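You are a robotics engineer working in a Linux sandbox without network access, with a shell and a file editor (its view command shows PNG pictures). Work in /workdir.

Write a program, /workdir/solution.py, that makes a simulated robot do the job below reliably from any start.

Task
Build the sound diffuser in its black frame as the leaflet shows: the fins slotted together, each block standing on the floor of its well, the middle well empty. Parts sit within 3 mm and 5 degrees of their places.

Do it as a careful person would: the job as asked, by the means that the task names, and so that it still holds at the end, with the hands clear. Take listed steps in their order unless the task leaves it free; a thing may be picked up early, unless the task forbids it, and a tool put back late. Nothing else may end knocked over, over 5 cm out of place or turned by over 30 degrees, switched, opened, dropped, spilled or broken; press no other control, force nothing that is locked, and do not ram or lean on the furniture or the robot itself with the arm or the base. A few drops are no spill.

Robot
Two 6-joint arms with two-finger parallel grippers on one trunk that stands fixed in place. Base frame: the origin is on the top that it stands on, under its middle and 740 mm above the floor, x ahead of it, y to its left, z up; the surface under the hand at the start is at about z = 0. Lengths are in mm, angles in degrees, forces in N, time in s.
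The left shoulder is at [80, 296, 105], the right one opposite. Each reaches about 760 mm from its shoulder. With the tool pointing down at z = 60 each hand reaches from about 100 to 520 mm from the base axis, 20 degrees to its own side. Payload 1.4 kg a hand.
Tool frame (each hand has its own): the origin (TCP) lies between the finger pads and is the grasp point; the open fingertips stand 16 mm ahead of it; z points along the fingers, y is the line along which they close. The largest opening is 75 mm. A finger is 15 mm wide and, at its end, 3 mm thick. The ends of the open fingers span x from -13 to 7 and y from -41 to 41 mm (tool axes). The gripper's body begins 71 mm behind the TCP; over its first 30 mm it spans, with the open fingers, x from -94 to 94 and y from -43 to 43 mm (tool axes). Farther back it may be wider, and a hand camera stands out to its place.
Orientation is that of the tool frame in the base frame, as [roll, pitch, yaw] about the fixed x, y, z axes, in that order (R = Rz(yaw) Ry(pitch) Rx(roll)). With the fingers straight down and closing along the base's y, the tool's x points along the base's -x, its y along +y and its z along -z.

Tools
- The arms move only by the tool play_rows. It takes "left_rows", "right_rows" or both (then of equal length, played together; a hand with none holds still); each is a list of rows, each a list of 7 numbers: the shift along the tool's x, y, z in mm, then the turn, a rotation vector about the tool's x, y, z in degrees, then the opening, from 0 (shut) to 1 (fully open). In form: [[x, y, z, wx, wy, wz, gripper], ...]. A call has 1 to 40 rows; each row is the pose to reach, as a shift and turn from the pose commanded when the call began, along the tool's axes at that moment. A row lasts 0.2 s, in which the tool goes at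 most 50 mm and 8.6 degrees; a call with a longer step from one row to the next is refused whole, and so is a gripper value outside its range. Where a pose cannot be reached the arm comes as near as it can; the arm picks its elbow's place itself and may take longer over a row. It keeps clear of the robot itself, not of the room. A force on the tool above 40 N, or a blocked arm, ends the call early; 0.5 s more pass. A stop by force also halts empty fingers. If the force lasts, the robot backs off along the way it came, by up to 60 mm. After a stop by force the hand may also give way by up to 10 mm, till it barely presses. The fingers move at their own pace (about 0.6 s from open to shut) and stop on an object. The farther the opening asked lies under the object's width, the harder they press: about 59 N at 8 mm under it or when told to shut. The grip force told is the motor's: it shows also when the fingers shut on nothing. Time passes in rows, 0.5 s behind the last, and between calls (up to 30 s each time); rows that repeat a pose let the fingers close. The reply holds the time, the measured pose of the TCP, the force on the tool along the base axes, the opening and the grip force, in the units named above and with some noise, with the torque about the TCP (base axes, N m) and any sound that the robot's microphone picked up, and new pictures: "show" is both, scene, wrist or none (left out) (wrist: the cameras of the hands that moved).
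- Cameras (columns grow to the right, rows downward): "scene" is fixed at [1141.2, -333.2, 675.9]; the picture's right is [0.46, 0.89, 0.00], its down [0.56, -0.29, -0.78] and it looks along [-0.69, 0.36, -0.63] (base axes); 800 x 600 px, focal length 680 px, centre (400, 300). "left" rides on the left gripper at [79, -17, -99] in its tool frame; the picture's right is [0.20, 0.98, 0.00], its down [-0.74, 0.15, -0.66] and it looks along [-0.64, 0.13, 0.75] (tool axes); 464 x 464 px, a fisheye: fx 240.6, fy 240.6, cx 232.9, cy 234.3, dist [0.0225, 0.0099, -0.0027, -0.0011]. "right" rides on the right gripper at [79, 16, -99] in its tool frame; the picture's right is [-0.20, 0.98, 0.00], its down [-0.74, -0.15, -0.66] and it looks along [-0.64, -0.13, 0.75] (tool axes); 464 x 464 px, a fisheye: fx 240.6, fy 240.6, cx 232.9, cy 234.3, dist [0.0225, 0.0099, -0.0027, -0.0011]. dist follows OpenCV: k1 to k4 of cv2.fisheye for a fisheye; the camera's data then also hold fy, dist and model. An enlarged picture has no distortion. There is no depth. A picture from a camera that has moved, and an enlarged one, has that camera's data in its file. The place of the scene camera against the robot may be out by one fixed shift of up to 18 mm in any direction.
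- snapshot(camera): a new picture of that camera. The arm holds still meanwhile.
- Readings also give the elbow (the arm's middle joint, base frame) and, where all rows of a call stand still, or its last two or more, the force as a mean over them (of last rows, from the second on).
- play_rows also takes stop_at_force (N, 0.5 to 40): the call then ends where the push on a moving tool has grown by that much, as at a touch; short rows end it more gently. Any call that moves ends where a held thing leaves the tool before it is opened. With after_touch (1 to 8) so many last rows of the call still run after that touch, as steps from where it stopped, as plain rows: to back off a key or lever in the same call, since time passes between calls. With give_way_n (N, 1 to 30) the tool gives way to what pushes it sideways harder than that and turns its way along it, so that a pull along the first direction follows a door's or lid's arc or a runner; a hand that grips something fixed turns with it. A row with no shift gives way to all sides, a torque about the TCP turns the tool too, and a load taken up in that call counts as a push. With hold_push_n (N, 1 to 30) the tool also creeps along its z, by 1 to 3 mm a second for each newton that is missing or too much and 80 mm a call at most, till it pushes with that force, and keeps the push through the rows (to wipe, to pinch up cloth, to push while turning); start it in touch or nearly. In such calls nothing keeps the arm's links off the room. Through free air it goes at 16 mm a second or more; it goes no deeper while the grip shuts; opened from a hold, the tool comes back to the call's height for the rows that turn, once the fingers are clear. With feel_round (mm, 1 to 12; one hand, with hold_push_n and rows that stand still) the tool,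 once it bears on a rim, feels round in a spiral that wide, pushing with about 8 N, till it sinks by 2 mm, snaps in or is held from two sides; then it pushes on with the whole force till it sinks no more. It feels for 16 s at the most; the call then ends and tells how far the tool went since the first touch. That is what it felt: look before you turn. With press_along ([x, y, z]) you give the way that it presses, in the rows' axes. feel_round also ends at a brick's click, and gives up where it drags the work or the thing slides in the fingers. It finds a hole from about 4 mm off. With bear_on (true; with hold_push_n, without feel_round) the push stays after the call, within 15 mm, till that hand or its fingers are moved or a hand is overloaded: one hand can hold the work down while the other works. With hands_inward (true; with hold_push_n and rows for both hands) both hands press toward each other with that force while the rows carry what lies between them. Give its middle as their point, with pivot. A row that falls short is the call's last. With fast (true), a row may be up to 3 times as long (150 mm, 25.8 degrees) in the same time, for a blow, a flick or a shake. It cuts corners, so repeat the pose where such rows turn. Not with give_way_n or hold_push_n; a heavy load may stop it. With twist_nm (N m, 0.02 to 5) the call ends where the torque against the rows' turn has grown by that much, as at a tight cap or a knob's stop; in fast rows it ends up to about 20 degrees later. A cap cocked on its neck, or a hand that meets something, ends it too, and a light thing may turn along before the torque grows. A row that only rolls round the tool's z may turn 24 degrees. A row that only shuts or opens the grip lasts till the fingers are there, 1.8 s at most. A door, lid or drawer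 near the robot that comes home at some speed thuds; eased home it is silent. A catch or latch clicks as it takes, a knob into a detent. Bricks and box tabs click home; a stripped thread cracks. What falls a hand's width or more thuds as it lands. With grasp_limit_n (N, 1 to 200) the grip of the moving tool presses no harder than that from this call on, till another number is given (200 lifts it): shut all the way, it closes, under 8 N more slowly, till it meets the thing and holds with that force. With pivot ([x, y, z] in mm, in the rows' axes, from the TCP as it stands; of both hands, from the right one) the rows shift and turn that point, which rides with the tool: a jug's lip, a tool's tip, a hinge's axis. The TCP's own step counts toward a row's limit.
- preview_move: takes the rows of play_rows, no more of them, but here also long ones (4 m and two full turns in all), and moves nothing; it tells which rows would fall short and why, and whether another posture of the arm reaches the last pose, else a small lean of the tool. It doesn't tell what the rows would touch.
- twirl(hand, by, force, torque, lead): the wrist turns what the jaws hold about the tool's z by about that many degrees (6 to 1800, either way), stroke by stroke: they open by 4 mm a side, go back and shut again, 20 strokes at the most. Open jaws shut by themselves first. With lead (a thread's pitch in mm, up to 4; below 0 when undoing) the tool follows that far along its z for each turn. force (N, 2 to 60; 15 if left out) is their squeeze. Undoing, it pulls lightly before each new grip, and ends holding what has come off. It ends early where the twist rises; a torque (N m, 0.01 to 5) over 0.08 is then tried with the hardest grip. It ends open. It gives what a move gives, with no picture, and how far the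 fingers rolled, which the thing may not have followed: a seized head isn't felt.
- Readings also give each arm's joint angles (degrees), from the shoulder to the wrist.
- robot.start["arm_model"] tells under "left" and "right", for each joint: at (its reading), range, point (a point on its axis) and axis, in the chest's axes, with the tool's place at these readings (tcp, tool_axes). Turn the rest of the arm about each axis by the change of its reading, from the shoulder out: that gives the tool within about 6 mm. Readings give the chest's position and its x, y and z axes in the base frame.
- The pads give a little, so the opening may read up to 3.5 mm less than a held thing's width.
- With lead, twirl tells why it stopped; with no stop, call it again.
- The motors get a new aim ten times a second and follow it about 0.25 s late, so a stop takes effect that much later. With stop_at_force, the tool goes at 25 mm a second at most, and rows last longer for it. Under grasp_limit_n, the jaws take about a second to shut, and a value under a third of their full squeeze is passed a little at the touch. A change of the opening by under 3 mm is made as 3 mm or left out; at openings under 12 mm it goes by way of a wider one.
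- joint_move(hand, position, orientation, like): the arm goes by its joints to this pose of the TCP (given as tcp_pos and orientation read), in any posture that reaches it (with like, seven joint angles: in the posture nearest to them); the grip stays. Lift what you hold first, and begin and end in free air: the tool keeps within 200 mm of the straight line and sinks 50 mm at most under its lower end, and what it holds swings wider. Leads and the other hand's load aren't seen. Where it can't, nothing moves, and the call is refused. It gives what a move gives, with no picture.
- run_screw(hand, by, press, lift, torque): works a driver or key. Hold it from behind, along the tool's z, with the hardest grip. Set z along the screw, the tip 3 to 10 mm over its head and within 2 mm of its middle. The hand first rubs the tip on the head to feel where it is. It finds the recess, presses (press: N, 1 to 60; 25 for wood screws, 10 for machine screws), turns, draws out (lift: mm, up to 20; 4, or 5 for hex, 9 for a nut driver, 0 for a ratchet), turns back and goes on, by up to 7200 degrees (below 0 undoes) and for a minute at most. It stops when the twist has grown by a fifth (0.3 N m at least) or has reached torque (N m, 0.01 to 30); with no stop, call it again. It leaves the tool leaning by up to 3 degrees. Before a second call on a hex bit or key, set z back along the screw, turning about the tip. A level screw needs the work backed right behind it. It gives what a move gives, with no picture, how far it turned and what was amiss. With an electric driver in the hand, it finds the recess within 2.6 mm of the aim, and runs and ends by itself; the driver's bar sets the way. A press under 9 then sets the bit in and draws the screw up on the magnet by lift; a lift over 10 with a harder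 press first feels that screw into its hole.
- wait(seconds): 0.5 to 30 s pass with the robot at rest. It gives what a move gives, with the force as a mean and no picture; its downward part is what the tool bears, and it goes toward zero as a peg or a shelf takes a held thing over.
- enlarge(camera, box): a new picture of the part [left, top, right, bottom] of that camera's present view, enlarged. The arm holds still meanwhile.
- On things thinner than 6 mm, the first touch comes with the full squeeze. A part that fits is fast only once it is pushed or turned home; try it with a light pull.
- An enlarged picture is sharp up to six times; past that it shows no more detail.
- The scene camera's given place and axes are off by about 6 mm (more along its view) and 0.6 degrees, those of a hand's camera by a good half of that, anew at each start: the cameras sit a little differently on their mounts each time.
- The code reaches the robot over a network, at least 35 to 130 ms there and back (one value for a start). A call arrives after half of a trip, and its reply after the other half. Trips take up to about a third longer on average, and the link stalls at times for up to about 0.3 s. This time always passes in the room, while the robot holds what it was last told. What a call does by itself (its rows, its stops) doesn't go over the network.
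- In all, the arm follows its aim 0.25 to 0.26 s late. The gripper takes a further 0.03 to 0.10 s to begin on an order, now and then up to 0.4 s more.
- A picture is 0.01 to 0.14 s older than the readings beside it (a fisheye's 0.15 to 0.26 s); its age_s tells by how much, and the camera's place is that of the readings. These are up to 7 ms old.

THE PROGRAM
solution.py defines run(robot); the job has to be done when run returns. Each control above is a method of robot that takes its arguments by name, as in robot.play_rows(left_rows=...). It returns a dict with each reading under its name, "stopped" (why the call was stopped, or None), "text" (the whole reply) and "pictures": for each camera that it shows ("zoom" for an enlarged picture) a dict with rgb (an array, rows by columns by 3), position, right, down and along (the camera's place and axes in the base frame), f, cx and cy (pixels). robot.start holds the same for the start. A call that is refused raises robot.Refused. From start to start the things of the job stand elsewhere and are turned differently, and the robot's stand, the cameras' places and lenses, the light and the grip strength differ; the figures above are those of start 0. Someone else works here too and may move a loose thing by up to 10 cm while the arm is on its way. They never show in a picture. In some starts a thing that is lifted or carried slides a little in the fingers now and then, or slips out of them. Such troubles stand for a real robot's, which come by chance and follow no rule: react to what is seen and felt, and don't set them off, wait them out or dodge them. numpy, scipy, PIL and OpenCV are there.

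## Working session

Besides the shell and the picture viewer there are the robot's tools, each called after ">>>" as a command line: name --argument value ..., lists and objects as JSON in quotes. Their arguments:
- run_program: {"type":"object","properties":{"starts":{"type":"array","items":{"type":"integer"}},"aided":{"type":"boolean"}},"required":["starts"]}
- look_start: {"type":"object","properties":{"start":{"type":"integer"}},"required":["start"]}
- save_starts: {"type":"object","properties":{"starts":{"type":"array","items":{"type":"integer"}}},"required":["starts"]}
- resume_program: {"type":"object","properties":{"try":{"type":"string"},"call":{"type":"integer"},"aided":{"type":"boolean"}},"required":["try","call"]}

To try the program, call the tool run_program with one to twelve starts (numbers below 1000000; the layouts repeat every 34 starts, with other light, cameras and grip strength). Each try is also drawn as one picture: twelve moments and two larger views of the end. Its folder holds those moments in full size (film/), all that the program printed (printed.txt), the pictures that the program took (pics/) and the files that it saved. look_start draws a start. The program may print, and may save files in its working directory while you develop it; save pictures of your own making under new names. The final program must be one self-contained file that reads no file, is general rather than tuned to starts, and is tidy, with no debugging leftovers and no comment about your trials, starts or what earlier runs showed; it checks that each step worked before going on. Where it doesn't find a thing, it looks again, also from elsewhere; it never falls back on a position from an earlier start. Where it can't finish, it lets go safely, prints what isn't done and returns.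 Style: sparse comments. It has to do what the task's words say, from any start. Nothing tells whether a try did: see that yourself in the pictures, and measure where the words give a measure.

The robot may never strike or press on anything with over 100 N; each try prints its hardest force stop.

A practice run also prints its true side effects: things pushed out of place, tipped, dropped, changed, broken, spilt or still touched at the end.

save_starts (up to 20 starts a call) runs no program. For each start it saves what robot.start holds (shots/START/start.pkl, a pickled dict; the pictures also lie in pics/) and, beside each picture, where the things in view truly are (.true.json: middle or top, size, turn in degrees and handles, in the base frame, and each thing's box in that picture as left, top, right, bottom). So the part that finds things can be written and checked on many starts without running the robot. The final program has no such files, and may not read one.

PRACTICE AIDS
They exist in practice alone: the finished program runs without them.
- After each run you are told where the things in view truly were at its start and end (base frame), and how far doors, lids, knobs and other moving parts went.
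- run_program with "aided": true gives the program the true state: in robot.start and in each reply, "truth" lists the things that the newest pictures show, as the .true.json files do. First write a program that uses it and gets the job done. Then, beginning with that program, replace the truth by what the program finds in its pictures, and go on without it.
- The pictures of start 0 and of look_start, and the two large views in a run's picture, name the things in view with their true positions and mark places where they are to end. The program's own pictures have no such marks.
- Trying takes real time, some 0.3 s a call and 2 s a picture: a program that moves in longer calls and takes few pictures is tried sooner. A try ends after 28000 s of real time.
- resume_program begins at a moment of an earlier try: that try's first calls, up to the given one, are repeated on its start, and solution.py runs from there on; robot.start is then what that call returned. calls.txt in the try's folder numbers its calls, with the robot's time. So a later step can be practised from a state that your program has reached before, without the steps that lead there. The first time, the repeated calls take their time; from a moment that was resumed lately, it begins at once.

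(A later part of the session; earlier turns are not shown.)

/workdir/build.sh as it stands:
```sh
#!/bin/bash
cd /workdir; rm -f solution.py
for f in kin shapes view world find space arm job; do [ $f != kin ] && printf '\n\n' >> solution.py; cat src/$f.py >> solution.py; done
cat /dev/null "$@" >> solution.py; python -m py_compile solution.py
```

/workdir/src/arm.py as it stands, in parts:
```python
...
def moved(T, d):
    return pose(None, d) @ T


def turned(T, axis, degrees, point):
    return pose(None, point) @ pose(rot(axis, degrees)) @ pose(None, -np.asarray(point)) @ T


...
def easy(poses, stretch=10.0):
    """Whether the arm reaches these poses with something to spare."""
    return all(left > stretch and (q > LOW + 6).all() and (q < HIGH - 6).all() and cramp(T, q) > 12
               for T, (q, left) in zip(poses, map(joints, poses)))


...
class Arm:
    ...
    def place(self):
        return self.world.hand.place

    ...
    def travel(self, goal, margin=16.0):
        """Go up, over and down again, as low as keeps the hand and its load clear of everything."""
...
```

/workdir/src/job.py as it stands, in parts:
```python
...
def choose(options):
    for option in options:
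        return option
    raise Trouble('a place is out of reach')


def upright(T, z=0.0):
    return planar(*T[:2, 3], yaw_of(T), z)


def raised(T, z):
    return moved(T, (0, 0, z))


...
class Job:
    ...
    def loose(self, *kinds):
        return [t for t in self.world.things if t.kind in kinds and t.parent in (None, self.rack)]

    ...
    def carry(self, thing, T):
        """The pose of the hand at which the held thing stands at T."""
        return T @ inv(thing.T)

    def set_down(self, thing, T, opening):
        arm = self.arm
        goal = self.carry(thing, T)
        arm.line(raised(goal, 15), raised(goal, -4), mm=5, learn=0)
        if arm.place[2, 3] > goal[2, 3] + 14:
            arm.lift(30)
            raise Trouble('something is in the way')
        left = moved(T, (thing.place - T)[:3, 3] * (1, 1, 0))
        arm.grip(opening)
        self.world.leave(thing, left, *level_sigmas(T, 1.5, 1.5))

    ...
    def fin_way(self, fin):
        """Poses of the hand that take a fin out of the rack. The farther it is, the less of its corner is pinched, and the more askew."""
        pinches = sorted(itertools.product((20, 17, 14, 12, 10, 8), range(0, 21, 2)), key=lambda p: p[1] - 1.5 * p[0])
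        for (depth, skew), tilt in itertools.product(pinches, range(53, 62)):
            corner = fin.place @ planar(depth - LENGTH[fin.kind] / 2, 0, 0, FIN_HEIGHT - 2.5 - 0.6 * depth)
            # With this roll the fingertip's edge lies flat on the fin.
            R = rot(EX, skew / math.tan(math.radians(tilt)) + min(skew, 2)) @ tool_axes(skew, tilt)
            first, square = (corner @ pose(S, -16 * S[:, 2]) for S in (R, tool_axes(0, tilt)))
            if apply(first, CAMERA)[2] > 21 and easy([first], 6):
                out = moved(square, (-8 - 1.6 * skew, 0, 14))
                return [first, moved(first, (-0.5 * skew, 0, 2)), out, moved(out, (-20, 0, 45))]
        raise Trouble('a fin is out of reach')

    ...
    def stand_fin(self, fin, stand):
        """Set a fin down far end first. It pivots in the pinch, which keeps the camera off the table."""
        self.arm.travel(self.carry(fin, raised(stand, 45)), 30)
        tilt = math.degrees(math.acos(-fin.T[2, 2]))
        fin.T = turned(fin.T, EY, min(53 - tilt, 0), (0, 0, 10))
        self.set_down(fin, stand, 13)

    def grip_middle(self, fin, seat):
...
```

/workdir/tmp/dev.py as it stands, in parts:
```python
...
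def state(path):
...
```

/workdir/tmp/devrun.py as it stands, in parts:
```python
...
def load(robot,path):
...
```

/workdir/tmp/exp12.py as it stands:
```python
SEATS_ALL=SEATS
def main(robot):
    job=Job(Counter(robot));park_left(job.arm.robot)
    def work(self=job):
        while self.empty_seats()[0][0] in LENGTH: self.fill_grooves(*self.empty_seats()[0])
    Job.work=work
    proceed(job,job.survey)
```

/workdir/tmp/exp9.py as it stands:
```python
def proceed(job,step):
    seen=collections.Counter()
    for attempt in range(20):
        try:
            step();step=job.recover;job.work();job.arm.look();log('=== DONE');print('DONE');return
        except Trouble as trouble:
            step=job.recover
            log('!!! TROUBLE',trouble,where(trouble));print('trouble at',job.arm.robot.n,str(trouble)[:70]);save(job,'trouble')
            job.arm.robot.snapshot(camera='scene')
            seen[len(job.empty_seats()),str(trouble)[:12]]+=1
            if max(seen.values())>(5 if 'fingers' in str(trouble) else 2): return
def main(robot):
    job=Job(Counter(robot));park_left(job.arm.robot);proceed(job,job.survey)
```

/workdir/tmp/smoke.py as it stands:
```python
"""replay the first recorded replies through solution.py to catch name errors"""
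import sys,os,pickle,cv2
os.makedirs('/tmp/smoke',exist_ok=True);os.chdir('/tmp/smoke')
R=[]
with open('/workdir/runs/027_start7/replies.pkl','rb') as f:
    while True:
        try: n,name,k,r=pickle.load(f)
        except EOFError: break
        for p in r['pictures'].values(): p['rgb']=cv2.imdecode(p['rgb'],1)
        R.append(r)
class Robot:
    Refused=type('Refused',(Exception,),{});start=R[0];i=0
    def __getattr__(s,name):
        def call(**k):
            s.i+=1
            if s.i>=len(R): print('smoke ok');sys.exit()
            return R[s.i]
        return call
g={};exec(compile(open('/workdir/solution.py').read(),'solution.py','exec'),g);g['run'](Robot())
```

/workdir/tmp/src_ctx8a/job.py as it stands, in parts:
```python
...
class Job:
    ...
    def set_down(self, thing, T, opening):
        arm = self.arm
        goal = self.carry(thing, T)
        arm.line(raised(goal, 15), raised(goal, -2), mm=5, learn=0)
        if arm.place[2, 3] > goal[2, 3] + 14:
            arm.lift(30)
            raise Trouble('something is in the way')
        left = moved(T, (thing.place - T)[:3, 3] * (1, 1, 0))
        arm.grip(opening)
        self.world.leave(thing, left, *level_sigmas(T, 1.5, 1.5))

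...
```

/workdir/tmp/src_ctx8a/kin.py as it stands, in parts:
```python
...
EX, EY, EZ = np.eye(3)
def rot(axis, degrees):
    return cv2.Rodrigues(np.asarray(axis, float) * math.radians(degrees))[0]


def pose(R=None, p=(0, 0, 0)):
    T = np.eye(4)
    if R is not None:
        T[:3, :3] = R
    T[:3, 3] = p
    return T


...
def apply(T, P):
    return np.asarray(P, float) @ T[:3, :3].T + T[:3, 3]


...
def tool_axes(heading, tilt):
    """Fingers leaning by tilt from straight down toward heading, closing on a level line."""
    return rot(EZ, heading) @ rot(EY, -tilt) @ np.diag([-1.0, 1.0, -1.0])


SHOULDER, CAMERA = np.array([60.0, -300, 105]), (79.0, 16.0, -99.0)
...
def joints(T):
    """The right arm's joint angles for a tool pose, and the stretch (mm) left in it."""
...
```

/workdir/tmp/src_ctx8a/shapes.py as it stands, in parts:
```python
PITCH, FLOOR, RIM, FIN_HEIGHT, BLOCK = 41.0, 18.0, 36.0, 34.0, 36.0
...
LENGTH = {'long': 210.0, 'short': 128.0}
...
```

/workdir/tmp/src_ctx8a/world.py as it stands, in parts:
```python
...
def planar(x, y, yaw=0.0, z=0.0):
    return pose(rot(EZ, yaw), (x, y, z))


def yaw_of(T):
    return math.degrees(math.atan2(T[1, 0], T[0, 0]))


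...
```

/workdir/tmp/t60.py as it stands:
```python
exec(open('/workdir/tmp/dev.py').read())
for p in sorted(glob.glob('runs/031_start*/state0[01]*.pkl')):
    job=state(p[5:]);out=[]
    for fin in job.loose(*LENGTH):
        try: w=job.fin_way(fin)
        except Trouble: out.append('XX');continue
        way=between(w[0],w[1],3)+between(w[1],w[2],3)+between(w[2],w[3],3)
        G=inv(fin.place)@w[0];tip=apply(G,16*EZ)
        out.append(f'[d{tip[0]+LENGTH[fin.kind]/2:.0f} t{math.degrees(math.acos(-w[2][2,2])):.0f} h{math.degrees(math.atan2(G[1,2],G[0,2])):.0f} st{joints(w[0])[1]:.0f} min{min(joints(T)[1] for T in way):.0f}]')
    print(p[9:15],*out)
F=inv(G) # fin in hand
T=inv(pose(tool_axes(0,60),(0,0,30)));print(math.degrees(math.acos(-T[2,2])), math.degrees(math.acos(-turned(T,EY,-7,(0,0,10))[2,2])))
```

```bash
cd /workdir && python - <<'EOF'
def sub(path, old, new):
    s=open(path).read(); assert s.count(old)==1,(path,old,s.count(old)); open(path,'w').write(s.replace(old,new))
J='src/job.py'
sub(J,"        pinches = sorted(itertools.product((20, 17, 14, 12, 10, 8), range(0, 21, 2)), key=lambda p: p[1] - 1.5 * p[0])\n",
"        pinches = [(20, 0), (17, 0), (14, 0), (14, 2), (14, 4)] + [(12 - skew / 6, skew) for skew in range(4, 25, 2)]\n")
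sub(J,"""                out = moved(square, (-8 - 1.6 * skew, 0, 14))
""","""                out = choose(T for T in (moved(square, (-back, 0, 14)) for back in range(8, 70, 3)) if easy([T], 12))
""")
EOF
python tmp/t60.py
cat >> tmp/devrun.py <<'EOF'
def truth_of(r,word): return [(np.round(t['centre']),t.get('turn',t.get('yaw'))) for t in (r.get('truth') or []) if word in t['name']]
EOF
python -c "
import json;j=json.load(open('/workdir/shots/1/pics/000_scene.true.json'));print((j if isinstance(j,list) else j['things'])[1])"
```

```text
start0 [d20 t53 h-0 st20 min19] [d20 t54 h0 st9 min9] [d14 t57 h0 st8 min8] [d11 t58 h7 st6 min8] [d14 t56 h4 st7 min7] [d11 t58 h12 st9 min10]
start1 [d20 t55 h0 st8 min8] [d14 t57 h0 st6 min6] [d11 t59 h7 st9 min10] [d10 t58 h20 st8 min10] [d11 t59 h7 st6 min7] [d10 t58 h20 st6 min8]
start2 [d20 t53 h0 st9 min9] [d20 t56 h0 st6 min6] [d14 t58 h4 st8 min8] [d11 t59 h12 st8 min9] [d14 t58 h7 st8 min9] [d10 t58 h17 st9 min10]
start3 [d20 t53 h-0 st19 min19] [d20 t54 h-0 st9 min9] [d17 t57 h-0 st6 min6] [d11 t58 h7 st7 min8] [d14 t58 h-0 st6 min6] [d11 t59 h9 st8 min9]
start4 [d20 t53 h0 st14 min13] [d20 t55 h0 st7 min6] [d14 t57 h4 st9 min9] [d11 t59 h9 st8 min9] [d14 t58 h4 st7 min7] [d10 t58 h15 st8 min9]
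start5 [d20 t53 h0 st10 min10] [d20 t56 h0 st7 min7] [d14 t58 h4 st9 min9] [d11 t59 h12 st9 min10] [d14 t57 h7 st7 min8] [d10 t57 h18 st7 min9]
start6 [d20 t53 h0 st17 min16] [d20 t54 h0 st7 min6] [d14 t58 h0 st9 min9] [d11 t59 h7 st7 min9] [d14 t57 h4 st8 min8] [d11 t58 h12 st7 min8]
start7 [d20 t55 h0 st6 min6] [d14 t58 h0 st8 min8] [d11 t59 h7 st8 min9] [d10 t58 h20 st6 min8] [d11 t59 h7 st6 min8] [d10 t58 h20 st6 min8]
59.99999999999999 52.99999999999999
{'name': 'long fin', 'centre': [760.0, 37.0, 22.0], 'size': [210.0, 4.0, 34.0], 'yaw': 0.0, 'tilt': 0, 'foot_top_z': [5.0, 39.0], 'box': [403, 149, 459, 229]}
```

```bash
cd /workdir && ./build.sh tmp/devrun.py tmp/exp9.py tmp/exp12.py && python tmp/smoke.py && python tmp/mock.py 031_start1/state009.pkl
```

```text
trouble at 9 a place is out of reach
smoke ok
031_start1/state009.pkl ok 253 645 cpu 14 [2. 0.]
```

>>> run_program --starts '[1,7,2,5]'

```text
start 1: the program ran to its end; ended at 118 s after 60 calls; force stops 0; side effects: none; picture: runs/036_start1/film.png
truly, at the start (base frame, mm): diffuser frame middle [513.0, -19.0, 18.0], turned -5.0 degrees; long fin middle [760.0, 37.0, 22.0], turned 0.0 degrees; long fin middle [760.0, 75.0, 22.0], turned 0.0 degrees; short fin middle [760.0, -115.0, 22.0], turned 0.0 degrees; short fin middle [760.0, -77.0, 22.0], turned 0.0 degrees; short fin middle [760.0, -39.0, 22.0], turned 0.0 degrees; short fin middle [760.0, -1.0, 22.0], turned 0.0 degrees; maple diffuser block middle [310.0, -174.0, 25.0], turned 34.0 degrees; maple diffuser block middle [245.0, -181.0, 25.0], turned 0.0 degrees; maple diffuser block middle [173.0, -186.0, 25.0], turned 22.0 degrees; maple diffuser block middle [324.0, -103.0, 25.0], turned 17.0 degrees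; bamboo diffuser block middle [273.0, -44.0, 34.0], turned -5.0 degrees; bamboo diffuser block middle [270.0, 88.0, 34.0], turned -35.0 degrees; bamboo diffuser block middle [123.0, -122.0, 34.0], turned -20.0 degrees; padauk diffuser block middle [338.0, 21.0, 43.0], turned -2.0 degrees; padauk diffuser block middle [280.0, 20.0, 43.0], turned -1.0 degrees
truly, at the end (base frame, mm): diffuser frame middle [480.0, -213.0, 18.0], turned -9.0 degrees; long fin middle [483.0, -193.0, 35.0], turned -10.0 degrees; long fin middle [760.0, 75.0, 22.0], turned 0.0 degrees; short fin middle [760.0, -115.0, 22.0], turned 0.0 degrees; short fin middle [760.0, -77.0, 22.0], turned 0.0 degrees; short fin middle [760.0, -39.0, 22.0], turned 0.0 degrees; short fin middle [760.0, -1.0, 22.0], turned 0.0 degrees; maple diffuser block middle [310.0, -174.0, 25.0], turned 34.0 degrees; maple diffuser block middle [245.0, -181.0, 25.0], turned 0.0 degrees; maple diffuser block middle [173.0, -186.0, 25.0], turned 22.0 degrees; maple diffuser block middle [324.0, -103.0, 25.0], turned 17.0 degrees; bamboo diffuser block middle [273.0, -44.0, 34.0], turned -5.0 degrees; bamboo diffuser block middle [270.0, 88.0, 34.0], turned -35.0 degrees; bamboo diffuser block middle [123.0, -122.0, 34.0], turned -20.0 degrees; padauk diffuser block middle [338.0, 21.0, 43.0], turned -2.0 degrees; padauk diffuser block middle [280.0, 20.0, 43.0], turned -1.0 degrees
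trouble at 39 a place is out of reach
trouble at 49 a place is out of reach
trouble at 59 a place is out of reach

start 7: the program ran to its end; ended at 53 s after 30 calls; force stops 0; side effects: none; picture: runs/036_start7/film.png
truly, at the start (base frame, mm): diffuser frame middle [512.0, -30.0, 18.0], turned 9.0 degrees; long fin middle [760.0, 37.0, 22.0], turned 0.0 degrees; long fin middle [760.0, 75.0, 22.0], turned 0.0 degrees; short fin middle [760.0, -115.0, 22.0], turned 0.0 degrees; short fin middle [760.0, -77.0, 22.0], turned 0.0 degrees; short fin middle [760.0, -39.0, 22.0], turned 0.0 degrees; short fin middle [760.0, -1.0, 22.0], turned 0.0 degrees; maple diffuser block middle [411.0, -215.0, 25.0], turned 32.0 degrees; maple diffuser block middle [297.0, -174.0, 25.0], turned -25.0 degrees; maple diffuser block middle [204.0, -163.0, 25.0], turned -2.0 degrees; maple diffuser block middle [327.0, -75.0, 25.0], turned 4.0 degrees; bamboo diffuser block middle [269.0, -49.0, 34.0], turned 4.0 degrees; bamboo diffuser block middle [181.0, -28.0, 34.0], turned 4.0 degrees; bamboo diffuser block middle [112.0, -80.0, 34.0], turned -34.0 degrees; padauk diffuser block middle [322.0, 60.0, 43.0], turned 13.0 degrees; padauk diffuser block middle [256.0, 90.0, 43.0], turned 13.0 degrees
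truly, at the end (base frame, mm): diffuser frame middle [512.0, -30.0, 18.0], turned 9.0 degrees; long fin middle [760.0, 37.0, 22.0], turned 0.0 degrees; long fin middle [760.0, 75.0, 22.0], turned 0.0 degrees; short fin middle [760.0, -115.0, 22.0], turned 0.0 degrees; short fin middle [760.0, -77.0, 22.0], turned 0.0 degrees; short fin middle [760.0, -39.0, 22.0], turned 0.0 degrees; short fin middle [760.0, -1.0, 22.0], turned 0.0 degrees; maple diffuser block middle [411.0, -215.0, 25.0], turned 32.0 degrees; maple diffuser block middle [297.0, -174.0, 25.0], turned -25.0 degrees; maple diffuser block middle [204.0, -163.0, 25.0], turned -2.0 degrees; maple diffuser block middle [327.0, -75.0, 25.0], turned 4.0 degrees; bamboo diffuser block middle [269.0, -49.0, 34.0], turned 4.0 degrees; bamboo diffuser block middle [112.0, -80.0, 34.0], turned -34.0 degrees; padauk diffuser block middle [322.0, 60.0, 43.0], turned 13.0 degrees; padauk diffuser block middle [256.0, 90.0, 43.0], turned 13.0 degrees; padauk diffuser block middle [188.0, 39.0, 43.0], turned -14.0 degrees
trouble at 9 a place is out of reach
trouble at 19 a place is out of reach
trouble at 29 a place is out of reach

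start 2: the program ran to its end; ended at 356 s after 172 calls; force stops 0; side effects: none; picture: runs/036_start2/film.png
truly, at the start (base frame, mm): diffuser frame middle [499.0, -57.0, 18.0], turned -24.0 degrees; long fin middle [760.0, 37.0, 22.0], turned 0.0 degrees; long fin middle [760.0, 75.0, 22.0], turned 0.0 degrees; short fin middle [760.0, -115.0, 22.0], turned 0.0 degrees; short fin middle [760.0, -77.0, 22.0], turned 0.0 degrees; short fin middle [760.0, -39.0, 22.0], turned 0.0 degrees; short fin middle [760.0, -1.0, 22.0], turned 0.0 degrees; maple diffuser block middle [386.0, -212.0, 25.0], turned 22.0 degrees; maple diffuser block middle [267.0, -203.0, 25.0], turned -11.0 degrees; maple diffuser block middle [220.0, -137.0, 25.0], turned -14.0 degrees; maple diffuser block middle [329.0, -20.0, 25.0], turned 14.0 degrees; bamboo diffuser block middle [270.0, -52.0, 34.0], turned 0.0 degrees; bamboo diffuser block middle [184.0, -17.0, 34.0], turned 18.0 degrees; bamboo diffuser block middle [127.0, -152.0, 34.0], turned -20.0 degrees; padauk diffuser block middle [319.0, 42.0, 43.0], turned 7.0 degrees; padauk diffuser block middle [253.0, 28.0, 43.0], turned 4.0 degrees
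truly, at the end (base frame, mm): diffuser frame middle [481.0, -214.0, 18.0], turned -13.0 degrees; long fin middle [486.0, -194.0, 35.0], turned -13.0 degrees; long fin middle [477.0, -234.0, 35.0], turned -13.0 degrees; short fin middle [541.0, -229.0, 35.0], turned 77.0 degrees; short fin middle [502.0, -219.0, 35.0], turned 77.0 degrees; short fin middle [461.0, -210.0, 35.0], turned 77.0 degrees; short fin middle [421.0, -201.0, 35.0], turned 77.0 degrees; maple diffuser block middle [311.0, -134.0, 25.0], turned 33.0 degrees; maple diffuser block middle [267.0, -203.0, 25.0], turned -11.0 degrees; maple diffuser block middle [220.0, -137.0, 25.0], turned -14.0 degrees; maple diffuser block middle [329.0, -20.0, 25.0], turned 14.0 degrees; bamboo diffuser block middle [270.0, -52.0, 34.0], turned 0.0 degrees; bamboo diffuser block middle [184.0, -17.0, 34.0], turned 18.0 degrees; bamboo diffuser block middle [127.0, -152.0, 34.0], turned -20.0 degrees; padauk diffuser block middle [319.0, 42.0, 43.0], turned 7.0 degrees; padauk diffuser block middle [253.0, 28.0, 43.0], turned 4.0 degrees
DONE

start 5: the program ran to its end; ended at 374 s after 183 calls; force stops 0; side effects: none; picture: runs/036_start5/film.png
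truly, at the start (base frame, mm): diffuser frame middle [489.0, -33.0, 18.0], turned -2.0 degrees; long fin middle [760.0, 37.0, 22.0], turned 0.0 degrees; long fin middle [760.0, 75.0, 22.0], turned 0.0 degrees; short fin middle [760.0, -115.0, 22.0], turned 0.0 degrees; short fin middle [760.0, -77.0, 22.0], turned 0.0 degrees; short fin middle [760.0, -39.0, 22.0], turned 0.0 degrees; short fin middle [760.0, -1.0, 22.0], turned 0.0 degrees; maple diffuser block middle [430.0, -169.0, 25.0], turned 32.0 degrees; maple diffuser block middle [289.0, -106.0, 25.0], turned 15.0 degrees; maple diffuser block middle [297.0, -236.0, 25.0], turned 35.0 degrees; maple diffuser block middle [329.0, -21.0, 25.0], turned -7.0 degrees; bamboo diffuser block middle [243.0, 50.0, 34.0], turned 19.0 degrees; bamboo diffuser block middle [225.0, -51.0, 34.0], turned -6.0 degrees; bamboo diffuser block middle [132.0, -155.0, 34.0], turned -23.0 degrees; padauk diffuser block middle [425.0, 129.0, 43.0], turned 4.0 degrees; padauk diffuser block middle [328.0, 41.0, 43.0], turned 17.0 degrees
truly, at the end (base frame, mm): diffuser frame middle [484.0, -212.0, 18.0], turned -11.0 degrees; long fin middle [488.0, -192.0, 35.0], turned -11.0 degrees; long fin middle [480.0, -232.0, 35.0], turned -11.0 degrees; short fin middle [545.0, -224.0, 35.0], turned 79.0 degrees; short fin middle [504.0, -216.0, 35.0], turned 79.0 degrees; short fin middle [464.0, -208.0, 35.0], turned 79.0 degrees; short fin middle [424.0, -200.0, 35.0], turned 79.0 degrees; maple diffuser block middle [221.0, -180.0, 25.0], turned 36.0 degrees; maple diffuser block middle [289.0, -106.0, 25.0], turned 15.0 degrees; maple diffuser block middle [297.0, -236.0, 25.0], turned 35.0 degrees; maple diffuser block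 middle [329.0, -21.0, 25.0], turned -7.0 degrees; bamboo diffuser block middle [243.0, 50.0, 34.0], turned 19.0 degrees; bamboo diffuser block middle [225.0, -51.0, 34.0], turned -6.0 degrees; bamboo diffuser block middle [132.0, -155.0, 34.0], turned -23.0 degrees; padauk diffuser block middle [150.0, -40.0, 43.0], turned -19.0 degrees; padauk diffuser block middle [328.0, 41.0, 43.0], turned 17.0 degrees
DONE
```

```bash
cd /workdir && cat > tmp/t61.py <<'EOF'
exec(open('/workdir/tmp/dev.py').read())
for p in ('036_start7/state009.pkl','036_start1/state039.pkl','031_start7/state009.pkl'):
    job=state(p);fin=job.loose('long')[-1];print(p,fin.place[:3,3],yaw_of(fin.place))
    for depth,skew in [(12 - skew / 6, skew) for skew in range(8, 25, 2)]:
        o=[]
        for tilt in range(53,62):
            corner = fin.place @ planar(depth - LENGTH[fin.kind] / 2, 0, 0, FIN_HEIGHT - 2.5 - 0.6 * depth)
            R = rot(EX, skew / math.tan(math.radians(tilt)) + min(skew, 2)) @ tool_axes(skew, tilt)
            first=corner@pose(R,-16*R[:,2]);o.append(f'{joints(first)[1]:4.1f}/{apply(first,CAMERA)[2]:4.1f}')
        print(skew,*o)
EOF
python tmp/t61.py; for s in 2 5; do grep -E -A7 "crept" runs/036_start$s/log.txt | grep -E "crept|line to|gap [0-9]\.. 5" | cut -c1-150 | head -40; done
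```

```text
036_start7/state009.pkl [771.44  85.53   5.  ] 0.5767261010532307
8 -24.5/35.7 -21.5/33.3 -18.5/30.9 -15.6/28.5 -12.7/26.1 -9.8/23.7 -7.0/21.3 -4.2/18.9 -1.5/16.5
10 -18.9/34.9 -16.1/32.6 -13.2/30.2 -10.4/27.8 -7.6/25.5 -4.8/23.1 -2.1/20.7  0.6/18.3  3.2/16.0
12 -13.7/34.0 -10.9/31.6 -8.1/29.3 -5.4/27.0 -2.7/24.7 -0.0/22.3  2.6/20.0  5.2/17.7  7.7/15.3
14 -8.6/32.7 -5.9/30.5 -3.3/28.2 -0.7/25.9  1.9/23.6  4.5/21.4  7.0/19.1  9.5/16.8 12.0/14.5
16 -3.8/31.2 -1.2/29.0  1.3/26.8  3.8/24.6  6.3/22.4  8.8/20.2 11.2/18.0 13.6/15.7 16.0/13.5
18  0.8/29.5  3.2/27.4  5.7/25.3  8.1/23.1 10.5/21.0 12.8/18.8 15.2/16.7 17.5/14.5 19.8/12.3
20  5.1/27.6  7.4/25.5  9.8/23.5 12.1/21.4 14.3/19.4 16.6/17.3 18.8/15.2 21.1/13.1 23.2/11.0
22  9.1/25.4 11.4/23.5 13.6/21.5 15.8/19.5 17.9/17.5 20.1/15.5 22.2/13.5 24.4/11.5 26.5/ 9.4
24 12.9/23.0 15.0/21.2 17.1/19.3 19.2/17.4 21.3/15.5 23.3/13.6 25.4/11.7 27.4/ 9.7 29.4/ 7.8
036_start1/state039.pkl [774.22  79.32   5.  ] 0.3496676700297567
8 -23.5/35.7 -20.5/33.3 -17.6/30.9 -14.6/28.5 -11.7/26.1 -8.9/23.7 -6.0/21.3 -3.3/18.9 -0.5/16.5
10 -18.1/34.9 -15.2/32.6 -12.3/30.2 -9.5/27.8 -6.7/25.5 -3.9/23.1 -1.2/20.7  1.5/18.3  4.2/16.0
12 -12.8/34.0 -10.1/31.6 -7.3/29.3 -4.6/27.0 -1.8/24.7  0.8/22.3  3.5/20.0  6.1/17.7  8.6/15.3
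14 -7.8/32.7 -5.2/30.5 -2.5/28.2  0.1/25.9  2.8/23.6  5.3/21.4  7.9/19.1 10.4/16.8 12.9/14.5
16 -3.1/31.2 -0.5/29.0  2.1/26.8  4.6/24.6  7.1/22.4  9.6/20.2 12.0/18.0 14.4/15.7 16.8/13.5
18  1.5/29.5  3.9/27.4  6.4/25.3  8.8/23.1 11.2/21.0 13.6/18.8 15.9/16.7 18.2/14.5 20.5/12.3
20  5.7/27.6  8.1/25.5 10.4/23.5 12.7/21.4 15.0/19.4 17.3/17.3 19.6/15.2 21.8/13.1 24.0/11.0
22  9.7/25.4 12.0/23.5 14.2/21.5 16.4/19.5 18.6/17.5 20.8/15.5 22.9/13.5 25.0/11.5 27.1/ 9.4
24 13.4/23.0 15.6/21.2 17.7/19.3 19.8/17.4 21.9/15.5 23.9/13.6 26.0/11.7 28.0/ 9.7 30.0/ 7.8
031_start7/state009.pkl [771.04  84.22   5.  ] 1.0743022731223228
8 -22.5/35.7 -19.5/33.3 -16.5/30.9 -13.6/28.5 -10.7/26.1 -7.8/23.7 -5.0/21.3 -2.2/18.9  0.6/16.5
10 -17.1/34.9 -14.2/32.6 -11.3/30.2 -8.5/27.8 -5.7/25.5 -2.9/23.1 -0.1/20.7  2.6/18.3  5.2/16.0
12 -12.0/34.0 -9.2/31.6 -6.4/29.3 -3.6/27.0 -0.9/24.7  1.8/22.3  4.4/20.0  7.1/17.7  9.6/15.3
14 -7.0/32.7 -4.3/30.5 -1.6/28.2  1.0/25.9  3.6/23.6  6.2/21.4  8.8/19.1 11.3/16.8 13.8/14.5
16 -2.3/31.2  0.3/29.0  2.9/26.8  5.4/24.6  7.9/22.4 10.4/20.2 12.9/18.0 15.3/15.7 17.7/13.5
18  2.2/29.5  4.6/27.4  7.1/25.3  9.5/23.1 12.0/21.0 14.4/18.8 16.7/16.7 19.1/14.5 21.4/12.3
20  6.4/27.6  8.7/25.5 11.1/23.5 13.4/21.4 15.7/19.4 18.0/17.3 20.3/15.2 22.5/13.1 24.7/11.0
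22 10.3/25.4 12.6/23.5 14.8/21.5 17.0/19.5 19.2/17.5 21.4/15.5 23.6/13.5 25.7/11.5 27.9/ 9.4
24 14.0/23.0 16.1/21.2 18.2/19.3 20.4/17.4 22.5/15.5 24.6/13.6 26.6/11.7 28.7/ 9.7 30.7/ 7.8
     crept miss [ 0.38 -0.07  1.45] [ 0.22 -0.23 -0.11] stretch 6.9
#43 t88 play_rows 1  F [0.8 1.7 0.9] gap 3.3 55.9 
#44 t92 play_rows 17  F [ 7.9  6.6 -0.1] gap 3.1 56.0 
     line to [608.25  41.3   95.81] miss [ 1.79 -3.21 -5.25] [-0.26  0.54  0.04]
#45 t97 play_rows 22  F [0.5 0.3 2.9] gap 3.1 55.7 
#46 t99 play_rows 10  F [-0.2  0.8  3.7] gap 3.1 56.3 
     line to [ 383.91 -326.35   28.87] miss [8.64 0.45 8.53] [ 0.05 -2.28  0.33]
     crept miss [ 1.29 -0.42  1.63] [ 0.28  0.18 -0.06] stretch 7.9
#65 t131 play_rows 1  F [-1.2  1.2  1.2] gap 5.1 55.7 
#66 t136 play_rows 24  F [-5.  -6.3 -3.4] gap 2.6 55.9 
     line to [571.03  79.39  98.21] miss [ 1.54 -2.97 -4.3 ] [-0.45  0.54 -0.28]
#67 t143 play_rows 27  F [-0.1  1.3  2.2] gap 2.6 55.9 
#68 t145 play_rows 10  F [ 1.7 -1.   2.7] gap 2.6 56.1 
     line to [ 381.43 -326.48   31.75] miss [ 9.77 -0.37 11.01] [ 0.01 -3.   -0.1 ]
     crept miss [-0.68 -0.26  1.78] [ 0.21 -0.2  -0.19] stretch 11.2
#87 t177 play_rows 1  F [-7.4 -3.   0. ] gap 3.1 55.6 
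#88 t180 play_rows 14  F [11.7  3.8  1.5] gap 3.1 55.8 
     line to [ 676.74 -110.59   93.13] miss [-0.35 -2.98 -5.69] [-0.25  0.49 -0.04]
#89 t184 play_rows 15  F [ 5.3 -1.   0.6] gap 3.1 56.3 
#90 t187 play_rows 11  F [2.3 0.5 4.2] gap 3.1 55.8 
     line to [ 430.51 -333.32   26.93] miss [6.71 0.13 5.72] [-0.06 -1.31  0.3 ]
     crept miss [ 0.17 -0.62  1.81] [ 0.18 -0.01 -0.1 ] stretch 8.0
#109 t223 play_rows 1  F [-5.2 -2.3 -1.1] gap 3.1 56.2 
#110 t226 play_rows 14  F [ 2.7  1.6 -0.9] gap 3.1 56.2 
     line to [676.23 -72.12  92.45] miss [-1.28 -2.63 -9.92] [-0.48  1.19  0.04]
#111 t230 play_rows 17  F [-1.6  1.   2.9] gap 3.1 55.6 
#112 t233 play_rows 10  F [1.8 1.9 3.2] gap 3.1 56.3 
     line to [ 431.37 -333.31   26.68] miss [ 7.   -0.74  6.17] [-0.03 -2.16  0.31]
     crept miss [ 0.63 -0.97  1.39] [ 0.35 -0.24 -0.  ] stretch 6.6
#131 t270 play_rows 1  F [-6.8 -2.8 -0.4] gap 3.3 56.1 
#132 t274 play_rows 16  F [11.   6.   0.2] gap 3.1 56.0 
     line to [657.69 -34.28  95.81] miss [ -0.15  -3.89 -10.48] [-0.54  1.32 -0.21]
#133 t278 play_rows 18  F [-0.9  1.2  2.7] gap 3.1 56.0 
#134 t281 play_rows 10  F [ 2.  -0.4  2.7] gap 3.1 56.3 
     line to [ 425.78 -332.54   29.45] miss [ 5.26 -0.87  8.62] [-0.14 -2.2  -0.07]
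     crept miss [-0.92  1.41  1.36] [-0.02  0.08 -0.08] stretch 6.0
#154 t319 play_rows 1  F [-5.  -2.2  1.1] gap 3.5 56.0 
#155 t323 play_rows 18  F [ 3.2  1.6 -0.3] gap 2.6 56.2 
     line to [642.14   3.65  97.14] miss [ -0.3   -4.02 -11.07] [-0.63  1.08 -0.18]
#156 t327 play_rows 18  F [-1.6 -0.9  2.6] gap 2.6 55.5 
     crept miss [-0.16 -0.23  2.26] [ 0.09  0.08 -0.13] stretch 8.4
#42 t93 play_rows 1  F [-0.5  0.6  1.5] gap 3.1 57.3 
#43 t97 play_rows 16  F [ 5.1  3.6 -0.7] gap 2.9 57.6 
     line to [617.68  33.35  95.58] miss [ 2.13 -4.32 -6.15] [-0.45  0.43 -0.15]
#44 t102 play_rows 22  F [0.2 1.9 3.3] gap 2.9 57.3 
#45 t105 play_rows 10  F [0.  1.1 3.9] gap 2.9 56.9 
     line to [ 381.51 -332.07   30.6 ] miss [11.21 -0.1  12.2 ] [-0.05 -3.    0.12]
     crept miss [ 0.35 -0.18  2.38] [ 0.01 -0.19 -0.06] stretch 6.5
#69 t143 play_rows 1  F [-5.7 -0.9  1.1] gap 3.8 56.9 
#70 t147 play_rows 20  F [8.4 7.5 0.2] gap 2.7 57.2 
     line to [587.88  71.3   97.34] miss [ 2.07 -3.33 -6.47] [-0.37  0.39 -0.17]
#71 t152 play_rows 22  F [-1.5  1.6  0.2] gap 2.7 56.5 
#72 t155 play_rows 10  F [-0.5  0.3  4. ] gap 2.7 56.4 
     line to [ 379.1  -331.87   31.55] miss [11.87 -1.17 15.01] [-0.22 -3.65  0.02]
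     crept miss [ 0.63 -0.04  1.95] [ 0.13 -0.54 -0.19] stretch 14.1
#95 t192 play_rows 1  F [-7.4 -2.7  0. ] gap 3.1 57.2 
#96 t196 play_rows 14  F [-3.4 -2.3 -2. ] gap 2.9 56.6 
     line to [ 676.31 -119.38   93.13] miss [-0.74 -2.29 -6.32] [-0.13  0.74 -0.16]
#97 t200 play_rows 16  F [1.6 1.9 2.7] gap 2.9 56.8 
#98 t202 play_rows 10  F [-1.1  1.1  4.5] gap 2.9 57.0 
     line to [ 429.49 -339.81   27.12] miss [5.65 0.41 6.99] [-0.44 -1.63  0.19]
     crept miss [0.87 0.66 1.19] [ 0.13 -0.39  0.14] stretch 7.9
#118 t240 play_rows 1  F [-5.2 -1.8 -0.4] gap 3.1 57.1 
#119 t244 play_rows 15  F [10.9  3.9 -0.2] gap 3.1 56.8 
     line to [673.02 -81.51  92.68] miss [ 1.17 -3.21 -7.03] [-0.26  0.45 -0.04]
#120 t248 play_rows 17  F [0.6 0.8 3.4] gap 3.1 57.6 
#121 t250 play_rows 10  F [0.4 1.3 3.3] gap 3.1 57.3 
     line to [ 429.15 -340.05   25.95] miss [ 4.73 -0.56  7.63] [ 0.01 -1.84 -0.05]
     crept miss [ 1.65 -0.08  2.06] [ 0.07 -0.12 -0.  ] stretch 6.8
#141 t288 play_rows 1  F [1.1 0.5 1.9] gap 2.9 57.0 
#142 t291 play_rows 15  F [ 7.5  3.  -0.2] gap 2.9 57.4 
     line to [666.92 -43.62  95.58] miss [ 0.88 -2.78 -6.53] [-0.15  0.75 -0.08]
#143 t296 play_rows 18  F [ 0.8 -0.5  2.4] gap 2.9 56.8 
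#144 t298 play_rows 10  F [0.9 0.5 3.9] gap 2.9 57.0 
     line to [ 423.98 -339.32   29.45] miss [ 8.97 -0.53 10.15] [-0.51 -2.55  0.28]
     crept miss [-0.34 -2.61 -3.81] [-0.29  0.28 -0.2 ] stretch 6.1
#165 t336 play_rows 1  F [-4.3 -1.5  0.6] gap 3.8 56.8 
#166 t341 play_rows 19  F [ 4.5  2.6 -0.4] gap 3.1 57.2 
     line to [643.19  -5.58  97.38] miss [ 0.81 -2.66 -7.7 ] [-0.44  0.72 -0.12]
#167 t345 play_rows 19  F [-0.6  0.2  2.6] gap 3.1 57.1 
```

```bash
cd /workdir && python - <<'EOF'
def sub(path, old, new):
    s=open(path).read(); assert s.count(old)==1,(path,old,s.count(old)); open(path,'w').write(s.replace(old,new))
J='src/job.py'
sub(J,"for S in (R, tool_axes(0, tilt)))","for S in (R, tool_axes(0, tilt + skew / 6)))")
sub(J,"range(8, 70, 3)","range(8, 110, 3)")
sub(J,"""        \"\"\"Set a fin down far end first. It pivots in the pinch, which keeps the camera off the table.\"\"\"
        self.arm.travel(self.carry(fin, raised(stand, 45)), 30)
        tilt = math.degrees(math.acos(-fin.T[2, 2]))
        fin.T = turned(fin.T, EY, min(53 - tilt, 0), (0, 0, 10))
        self.set_down(fin, stand, 13)
""","""        \"\"\"Set a fin down on its edge, far end first where the camera would else touch the table.\"\"\"
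        self.arm.travel(self.carry(fin, raised(stand, 35)), 24)
        low = max(23 - apply(self.carry(fin, stand), CAMERA)[2], 0)
        pitch = math.degrees(low / (LENGTH[fin.kind] + 110))
        self.set_down(fin, stand @ turned(np.eye(4), EY, pitch, (LENGTH[fin.kind] / 2, 0, 0)), 13)
        fin.T = upright(fin.T)
""")
sub(J,"raised(goal, -4), mm=5","raised(goal, -2), mm=5")
EOF
sed -i "s#sorted(glob.glob('runs/031_start\*/state0\[01\]\*.pkl'))#['runs/036_start7/state009.pkl','runs/036_start1/state009.pkl','runs/036_start2/state009.pkl']#; s#min{min(joints(T)\[1\] for T in way):.0f}#min{min(joints(T)[1] for T in way):.0f} b{w[0][0,3]-w[2][0,3]:.0f}#" tmp/t60.py; python tmp/t60.py
./build.sh tmp/devrun.py tmp/exp9.py tmp/exp12.py && python tmp/smoke.py
```

```text
start7 [d20 t55 h-0 st6 min6 b11] [d14 t58 h-0 st8 min7 b8] [d11 t60 h7 st7 min8 b20] [d9 t60 h23 st6 min9 b42] [d11 t59 h10 st6 min7 b32] [d9 t60 h23 st6 min8 b63]
start1 [d20 t55 h-0 st8 min8 b8] [d14 t57 h-0 st7 min6 b11] [d11 t59 h7 st6 min8 b20] [d10 t60 h20 st8 min10 b36] [d11 t60 h7 st8 min9 b23] [d10 t60 h20 st8 min10 b54]
start2 [d20 t53 h-0 st9 min9 b8] [d20 t56 h-0 st6 min6 b11] [d14 t58 h4 st8 min8 b17] [d11 t60 h12 st8 min9 b29] [d14 t59 h7 st8 min10 b26] [d10 t59 h18 st6 min8 b54]
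59.99999999999999 52.99999999999999
smoke ok
```

>>> run_program --starts '[1,7,41,103]'

```text
start 1: the program ran to its end; ended at 250 s after 124 calls; force stops 0; side effects: df short1 is still touched; picture: runs/037_start1/film.png
truly, at the start (base frame, mm): diffuser frame middle [513.0, -19.0, 18.0], turned -5.0 degrees; long fin middle [760.0, 37.0, 22.0], turned 0.0 degrees; long fin middle [760.0, 75.0, 22.0], turned 0.0 degrees; short fin middle [760.0, -115.0, 22.0], turned 0.0 degrees; short fin middle [760.0, -77.0, 22.0], turned 0.0 degrees; short fin middle [760.0, -39.0, 22.0], turned 0.0 degrees; short fin middle [760.0, -1.0, 22.0], turned 0.0 degrees; maple diffuser block middle [310.0, -174.0, 25.0], turned 34.0 degrees; maple diffuser block middle [245.0, -181.0, 25.0], turned 0.0 degrees; maple diffuser block middle [173.0, -186.0, 25.0], turned 22.0 degrees; maple diffuser block middle [324.0, -103.0, 25.0], turned 17.0 degrees; bamboo diffuser block middle [273.0, -44.0, 34.0], turned -5.0 degrees; bamboo diffuser block middle [270.0, 88.0, 34.0], turned -35.0 degrees; bamboo diffuser block middle [123.0, -122.0, 34.0], turned -20.0 degrees; padauk diffuser block middle [338.0, 21.0, 43.0], turned -2.0 degrees; padauk diffuser block middle [280.0, 20.0, 43.0], turned -1.0 degrees
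truly, at the end (base frame, mm): diffuser frame middle [481.0, -214.0, 18.0], turned -10.0 degrees; long fin middle [484.0, -194.0, 35.0], turned -10.0 degrees; long fin middle [477.0, -234.0, 35.0], turned -10.0 degrees; short fin middle [543.0, -227.0, 95.0], turned 80.0 degrees; short fin middle [760.0, -77.0, 22.0], turned 0.0 degrees; short fin middle [760.0, -39.0, 22.0], turned 0.0 degrees; short fin middle [760.0, -1.0, 22.0], turned 0.0 degrees; maple diffuser block middle [310.0, -174.0, 25.0], turned 34.0 degrees; maple diffuser block middle [245.0, -181.0, 25.0], turned 0.0 degrees; maple diffuser block middle [173.0, -186.0, 25.0], turned 22.0 degrees; maple diffuser block middle [324.0, -103.0, 25.0], turned 17.0 degrees; bamboo diffuser block middle [273.0, -44.0, 34.0], turned -5.0 degrees; bamboo diffuser block middle [270.0, 88.0, 34.0], turned -35.0 degrees; bamboo diffuser block middle [123.0, -122.0, 34.0], turned -20.0 degrees; padauk diffuser block middle [338.0, 21.0, 43.0], turned -2.0 degrees; padauk diffuser block middle [280.0, 20.0, 43.0], turned -1.0 degrees
trouble at 77 the frame is not where it was
trouble at 100 the frame is not where it was
trouble at 123 the frame is not where it was

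start 7: the program ran to its end; ended at 440 s after 218 calls; force stops 0; side effects: none; picture: runs/037_start7/film.png
truly, at the start (base frame, mm): diffuser frame middle [512.0, -30.0, 18.0], turned 9.0 degrees; long fin middle [760.0, 37.0, 22.0], turned 0.0 degrees; long fin middle [760.0, 75.0, 22.0], turned 0.0 degrees; short fin middle [760.0, -115.0, 22.0], turned 0.0 degrees; short fin middle [760.0, -77.0, 22.0], turned 0.0 degrees; short fin middle [760.0, -39.0, 22.0], turned 0.0 degrees; short fin middle [760.0, -1.0, 22.0], turned 0.0 degrees; maple diffuser block middle [411.0, -215.0, 25.0], turned 32.0 degrees; maple diffuser block middle [297.0, -174.0, 25.0], turned -25.0 degrees; maple diffuser block middle [204.0, -163.0, 25.0], turned -2.0 degrees; maple diffuser block middle [327.0, -75.0, 25.0], turned 4.0 degrees; bamboo diffuser block middle [269.0, -49.0, 34.0], turned 4.0 degrees; bamboo diffuser block middle [181.0, -28.0, 34.0], turned 4.0 degrees; bamboo diffuser block middle [112.0, -80.0, 34.0], turned -34.0 degrees; padauk diffuser block middle [322.0, 60.0, 43.0], turned 13.0 degrees; padauk diffuser block middle [256.0, 90.0, 43.0], turned 13.0 degrees
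truly, at the end (base frame, mm): diffuser frame middle [482.0, -216.0, 18.0], turned -11.0 degrees; long fin middle [485.0, -196.0, 35.0], turned -11.0 degrees; long fin middle [478.0, -236.0, 35.0], turned -11.0 degrees; short fin middle [542.0, -227.0, 35.0], turned 80.0 degrees; short fin middle [502.0, -220.0, 35.0], turned 80.0 degrees; short fin middle [462.0, -213.0, 35.0], turned 79.0 degrees; short fin middle [762.0, -1.0, 22.0], turned 0.0 degrees; maple diffuser block middle [239.0, -236.0, 25.0], turned 19.0 degrees; maple diffuser block middle [297.0, -174.0, 25.0], turned -25.0 degrees; maple diffuser block middle [204.0, -163.0, 25.0], turned -2.0 degrees; maple diffuser block middle [327.0, -75.0, 25.0], turned 4.0 degrees; bamboo diffuser block middle [269.0, -49.0, 34.0], turned 4.0 degrees; bamboo diffuser block middle [112.0, -80.0, 34.0], turned -34.0 degrees; padauk diffuser block middle [322.0, 60.0, 43.0], turned 13.0 degrees; padauk diffuser block middle [256.0, 90.0, 43.0], turned 13.0 degrees; padauk diffuser block middle [188.0, 39.0, 43.0], turned -14.0 degrees
trouble at 111 a fin does not go in
trouble at 207 stopped in row 7 (right hand): the held thing left the tool; the comma
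END ValueError('min() iterable argument is empty') main:1629 proceed:1614 work:1627 g:1585 fill_grooves:1451

start 41: the program ran to its end; ended at 255 s after 125 calls; force stops 0; side effects: none; picture: runs/037_start41/film.png
truly, at the start (base frame, mm): diffuser frame middle [512.0, -30.0, 18.0], turned 9.0 degrees; long fin middle [760.0, 37.0, 22.0], turned 0.0 degrees; long fin middle [760.0, 75.0, 22.0], turned 0.0 degrees; short fin middle [760.0, -115.0, 22.0], turned 0.0 degrees; short fin middle [760.0, -77.0, 22.0], turned 0.0 degrees; short fin middle [760.0, -39.0, 22.0], turned 0.0 degrees; short fin middle [760.0, -1.0, 22.0], turned 0.0 degrees; maple diffuser block middle [411.0, -215.0, 25.0], turned 32.0 degrees; maple diffuser block middle [297.0, -174.0, 25.0], turned -25.0 degrees; maple diffuser block middle [204.0, -163.0, 25.0], turned -2.0 degrees; maple diffuser block middle [327.0, -75.0, 25.0], turned 4.0 degrees; bamboo diffuser block middle [269.0, -49.0, 34.0], turned 4.0 degrees; bamboo diffuser block middle [181.0, -28.0, 34.0], turned 4.0 degrees; bamboo diffuser block middle [112.0, -80.0, 34.0], turned -34.0 degrees; padauk diffuser block middle [322.0, 60.0, 43.0], turned 13.0 degrees; padauk diffuser block middle [256.0, 90.0, 43.0], turned 13.0 degrees
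truly, at the end (base frame, mm): diffuser frame middle [481.0, -211.0, 18.0], turned -11.0 degrees; long fin middle [485.0, -191.0, 35.0], turned -11.0 degrees; long fin middle [477.0, -231.0, 35.0], turned -11.0 degrees; short fin middle [541.0, -223.0, 35.0], turned 79.0 degrees; short fin middle [760.0, -77.0, 22.0], turned 0.0 degrees; short fin middle [760.0, -39.0, 22.0], turned 0.0 degrees; short fin middle [760.0, -1.0, 22.0], turned 0.0 degrees; maple diffuser block middle [237.0, -235.0, 25.0], turned 18.0 degrees; maple diffuser block middle [297.0, -174.0, 25.0], turned -25.0 degrees; maple diffuser block middle [204.0, -163.0, 25.0], turned -2.0 degrees; maple diffuser block middle [327.0, -75.0, 25.0], turned 4.0 degrees; bamboo diffuser block middle [269.0, -49.0, 34.0], turned 4.0 degrees; bamboo diffuser block middle [181.0, -28.0, 34.0], turned 4.0 degrees; bamboo diffuser block middle [112.0, -80.0, 34.0], turned -34.0 degrees; padauk diffuser block middle [322.0, 60.0, 43.0], turned 13.0 degrees; padauk diffuser block middle [256.0, 90.0, 43.0], turned 13.0 degrees
trouble at 104 a fin is out of reach
trouble at 114 a fin is out of reach
trouble at 124 a fin is out of reach

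start 103: the program ran to its end; ended at 322 s after 158 calls; force stops 0; side effects: none; picture: runs/037_start103/film.png
truly, at the start (base frame, mm): diffuser frame middle [513.0, -19.0, 18.0], turned -5.0 degrees; long fin middle [760.0, 37.0, 22.0], turned 0.0 degrees; long fin middle [760.0, 75.0, 22.0], turned 0.0 degrees; short fin middle [760.0, -115.0, 22.0], turned 0.0 degrees; short fin middle [760.0, -77.0, 22.0], turned 0.0 degrees; short fin middle [760.0, -39.0, 22.0], turned 0.0 degrees; short fin middle [760.0, -1.0, 22.0], turned 0.0 degrees; maple diffuser block middle [310.0, -174.0, 25.0], turned 34.0 degrees; maple diffuser block middle [245.0, -181.0, 25.0], turned 0.0 degrees; maple diffuser block middle [173.0, -186.0, 25.0], turned 22.0 degrees; maple diffuser block middle [324.0, -103.0, 25.0], turned 17.0 degrees; bamboo diffuser block middle [273.0, -44.0, 34.0], turned -5.0 degrees; bamboo diffuser block middle [270.0, 88.0, 34.0], turned -35.0 degrees; bamboo diffuser block middle [123.0, -122.0, 34.0], turned -20.0 degrees; padauk diffuser block middle [338.0, 21.0, 43.0], turned -2.0 degrees; padauk diffuser block middle [280.0, 20.0, 43.0], turned -1.0 degrees
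truly, at the end (base frame, mm): diffuser frame middle [477.0, -213.0, 18.0], turned -10.0 degrees; long fin middle [480.0, -193.0, 35.0], turned -10.0 degrees; long fin middle [474.0, -233.0, 35.0], turned -10.0 degrees; short fin middle [538.0, -224.0, 35.0], turned 80.0 degrees; short fin middle [497.0, -217.0, 35.0], turned 80.0 degrees; short fin middle [457.0, -210.0, 35.0], turned 80.0 degrees; short fin middle [417.0, -202.0, 35.0], turned 80.0 degrees; maple diffuser block middle [310.0, -174.0, 25.0], turned 34.0 degrees; maple diffuser block middle [245.0, -181.0, 25.0], turned 0.0 degrees; maple diffuser block middle [173.0, -186.0, 25.0], turned 22.0 degrees; maple diffuser block middle [324.0, -103.0, 25.0], turned 17.0 degrees; bamboo diffuser block middle [273.0, -44.0, 34.0], turned -5.0 degrees; bamboo diffuser block middle [270.0, 88.0, 34.0], turned -35.0 degrees; bamboo diffuser block middle [123.0, -122.0, 34.0], turned -20.0 degrees; padauk diffuser block middle [338.0, 21.0, 43.0], turned -2.0 degrees; padauk diffuser block middle [280.0, 20.0, 43.0], turned -1.0 degrees
DONE
```

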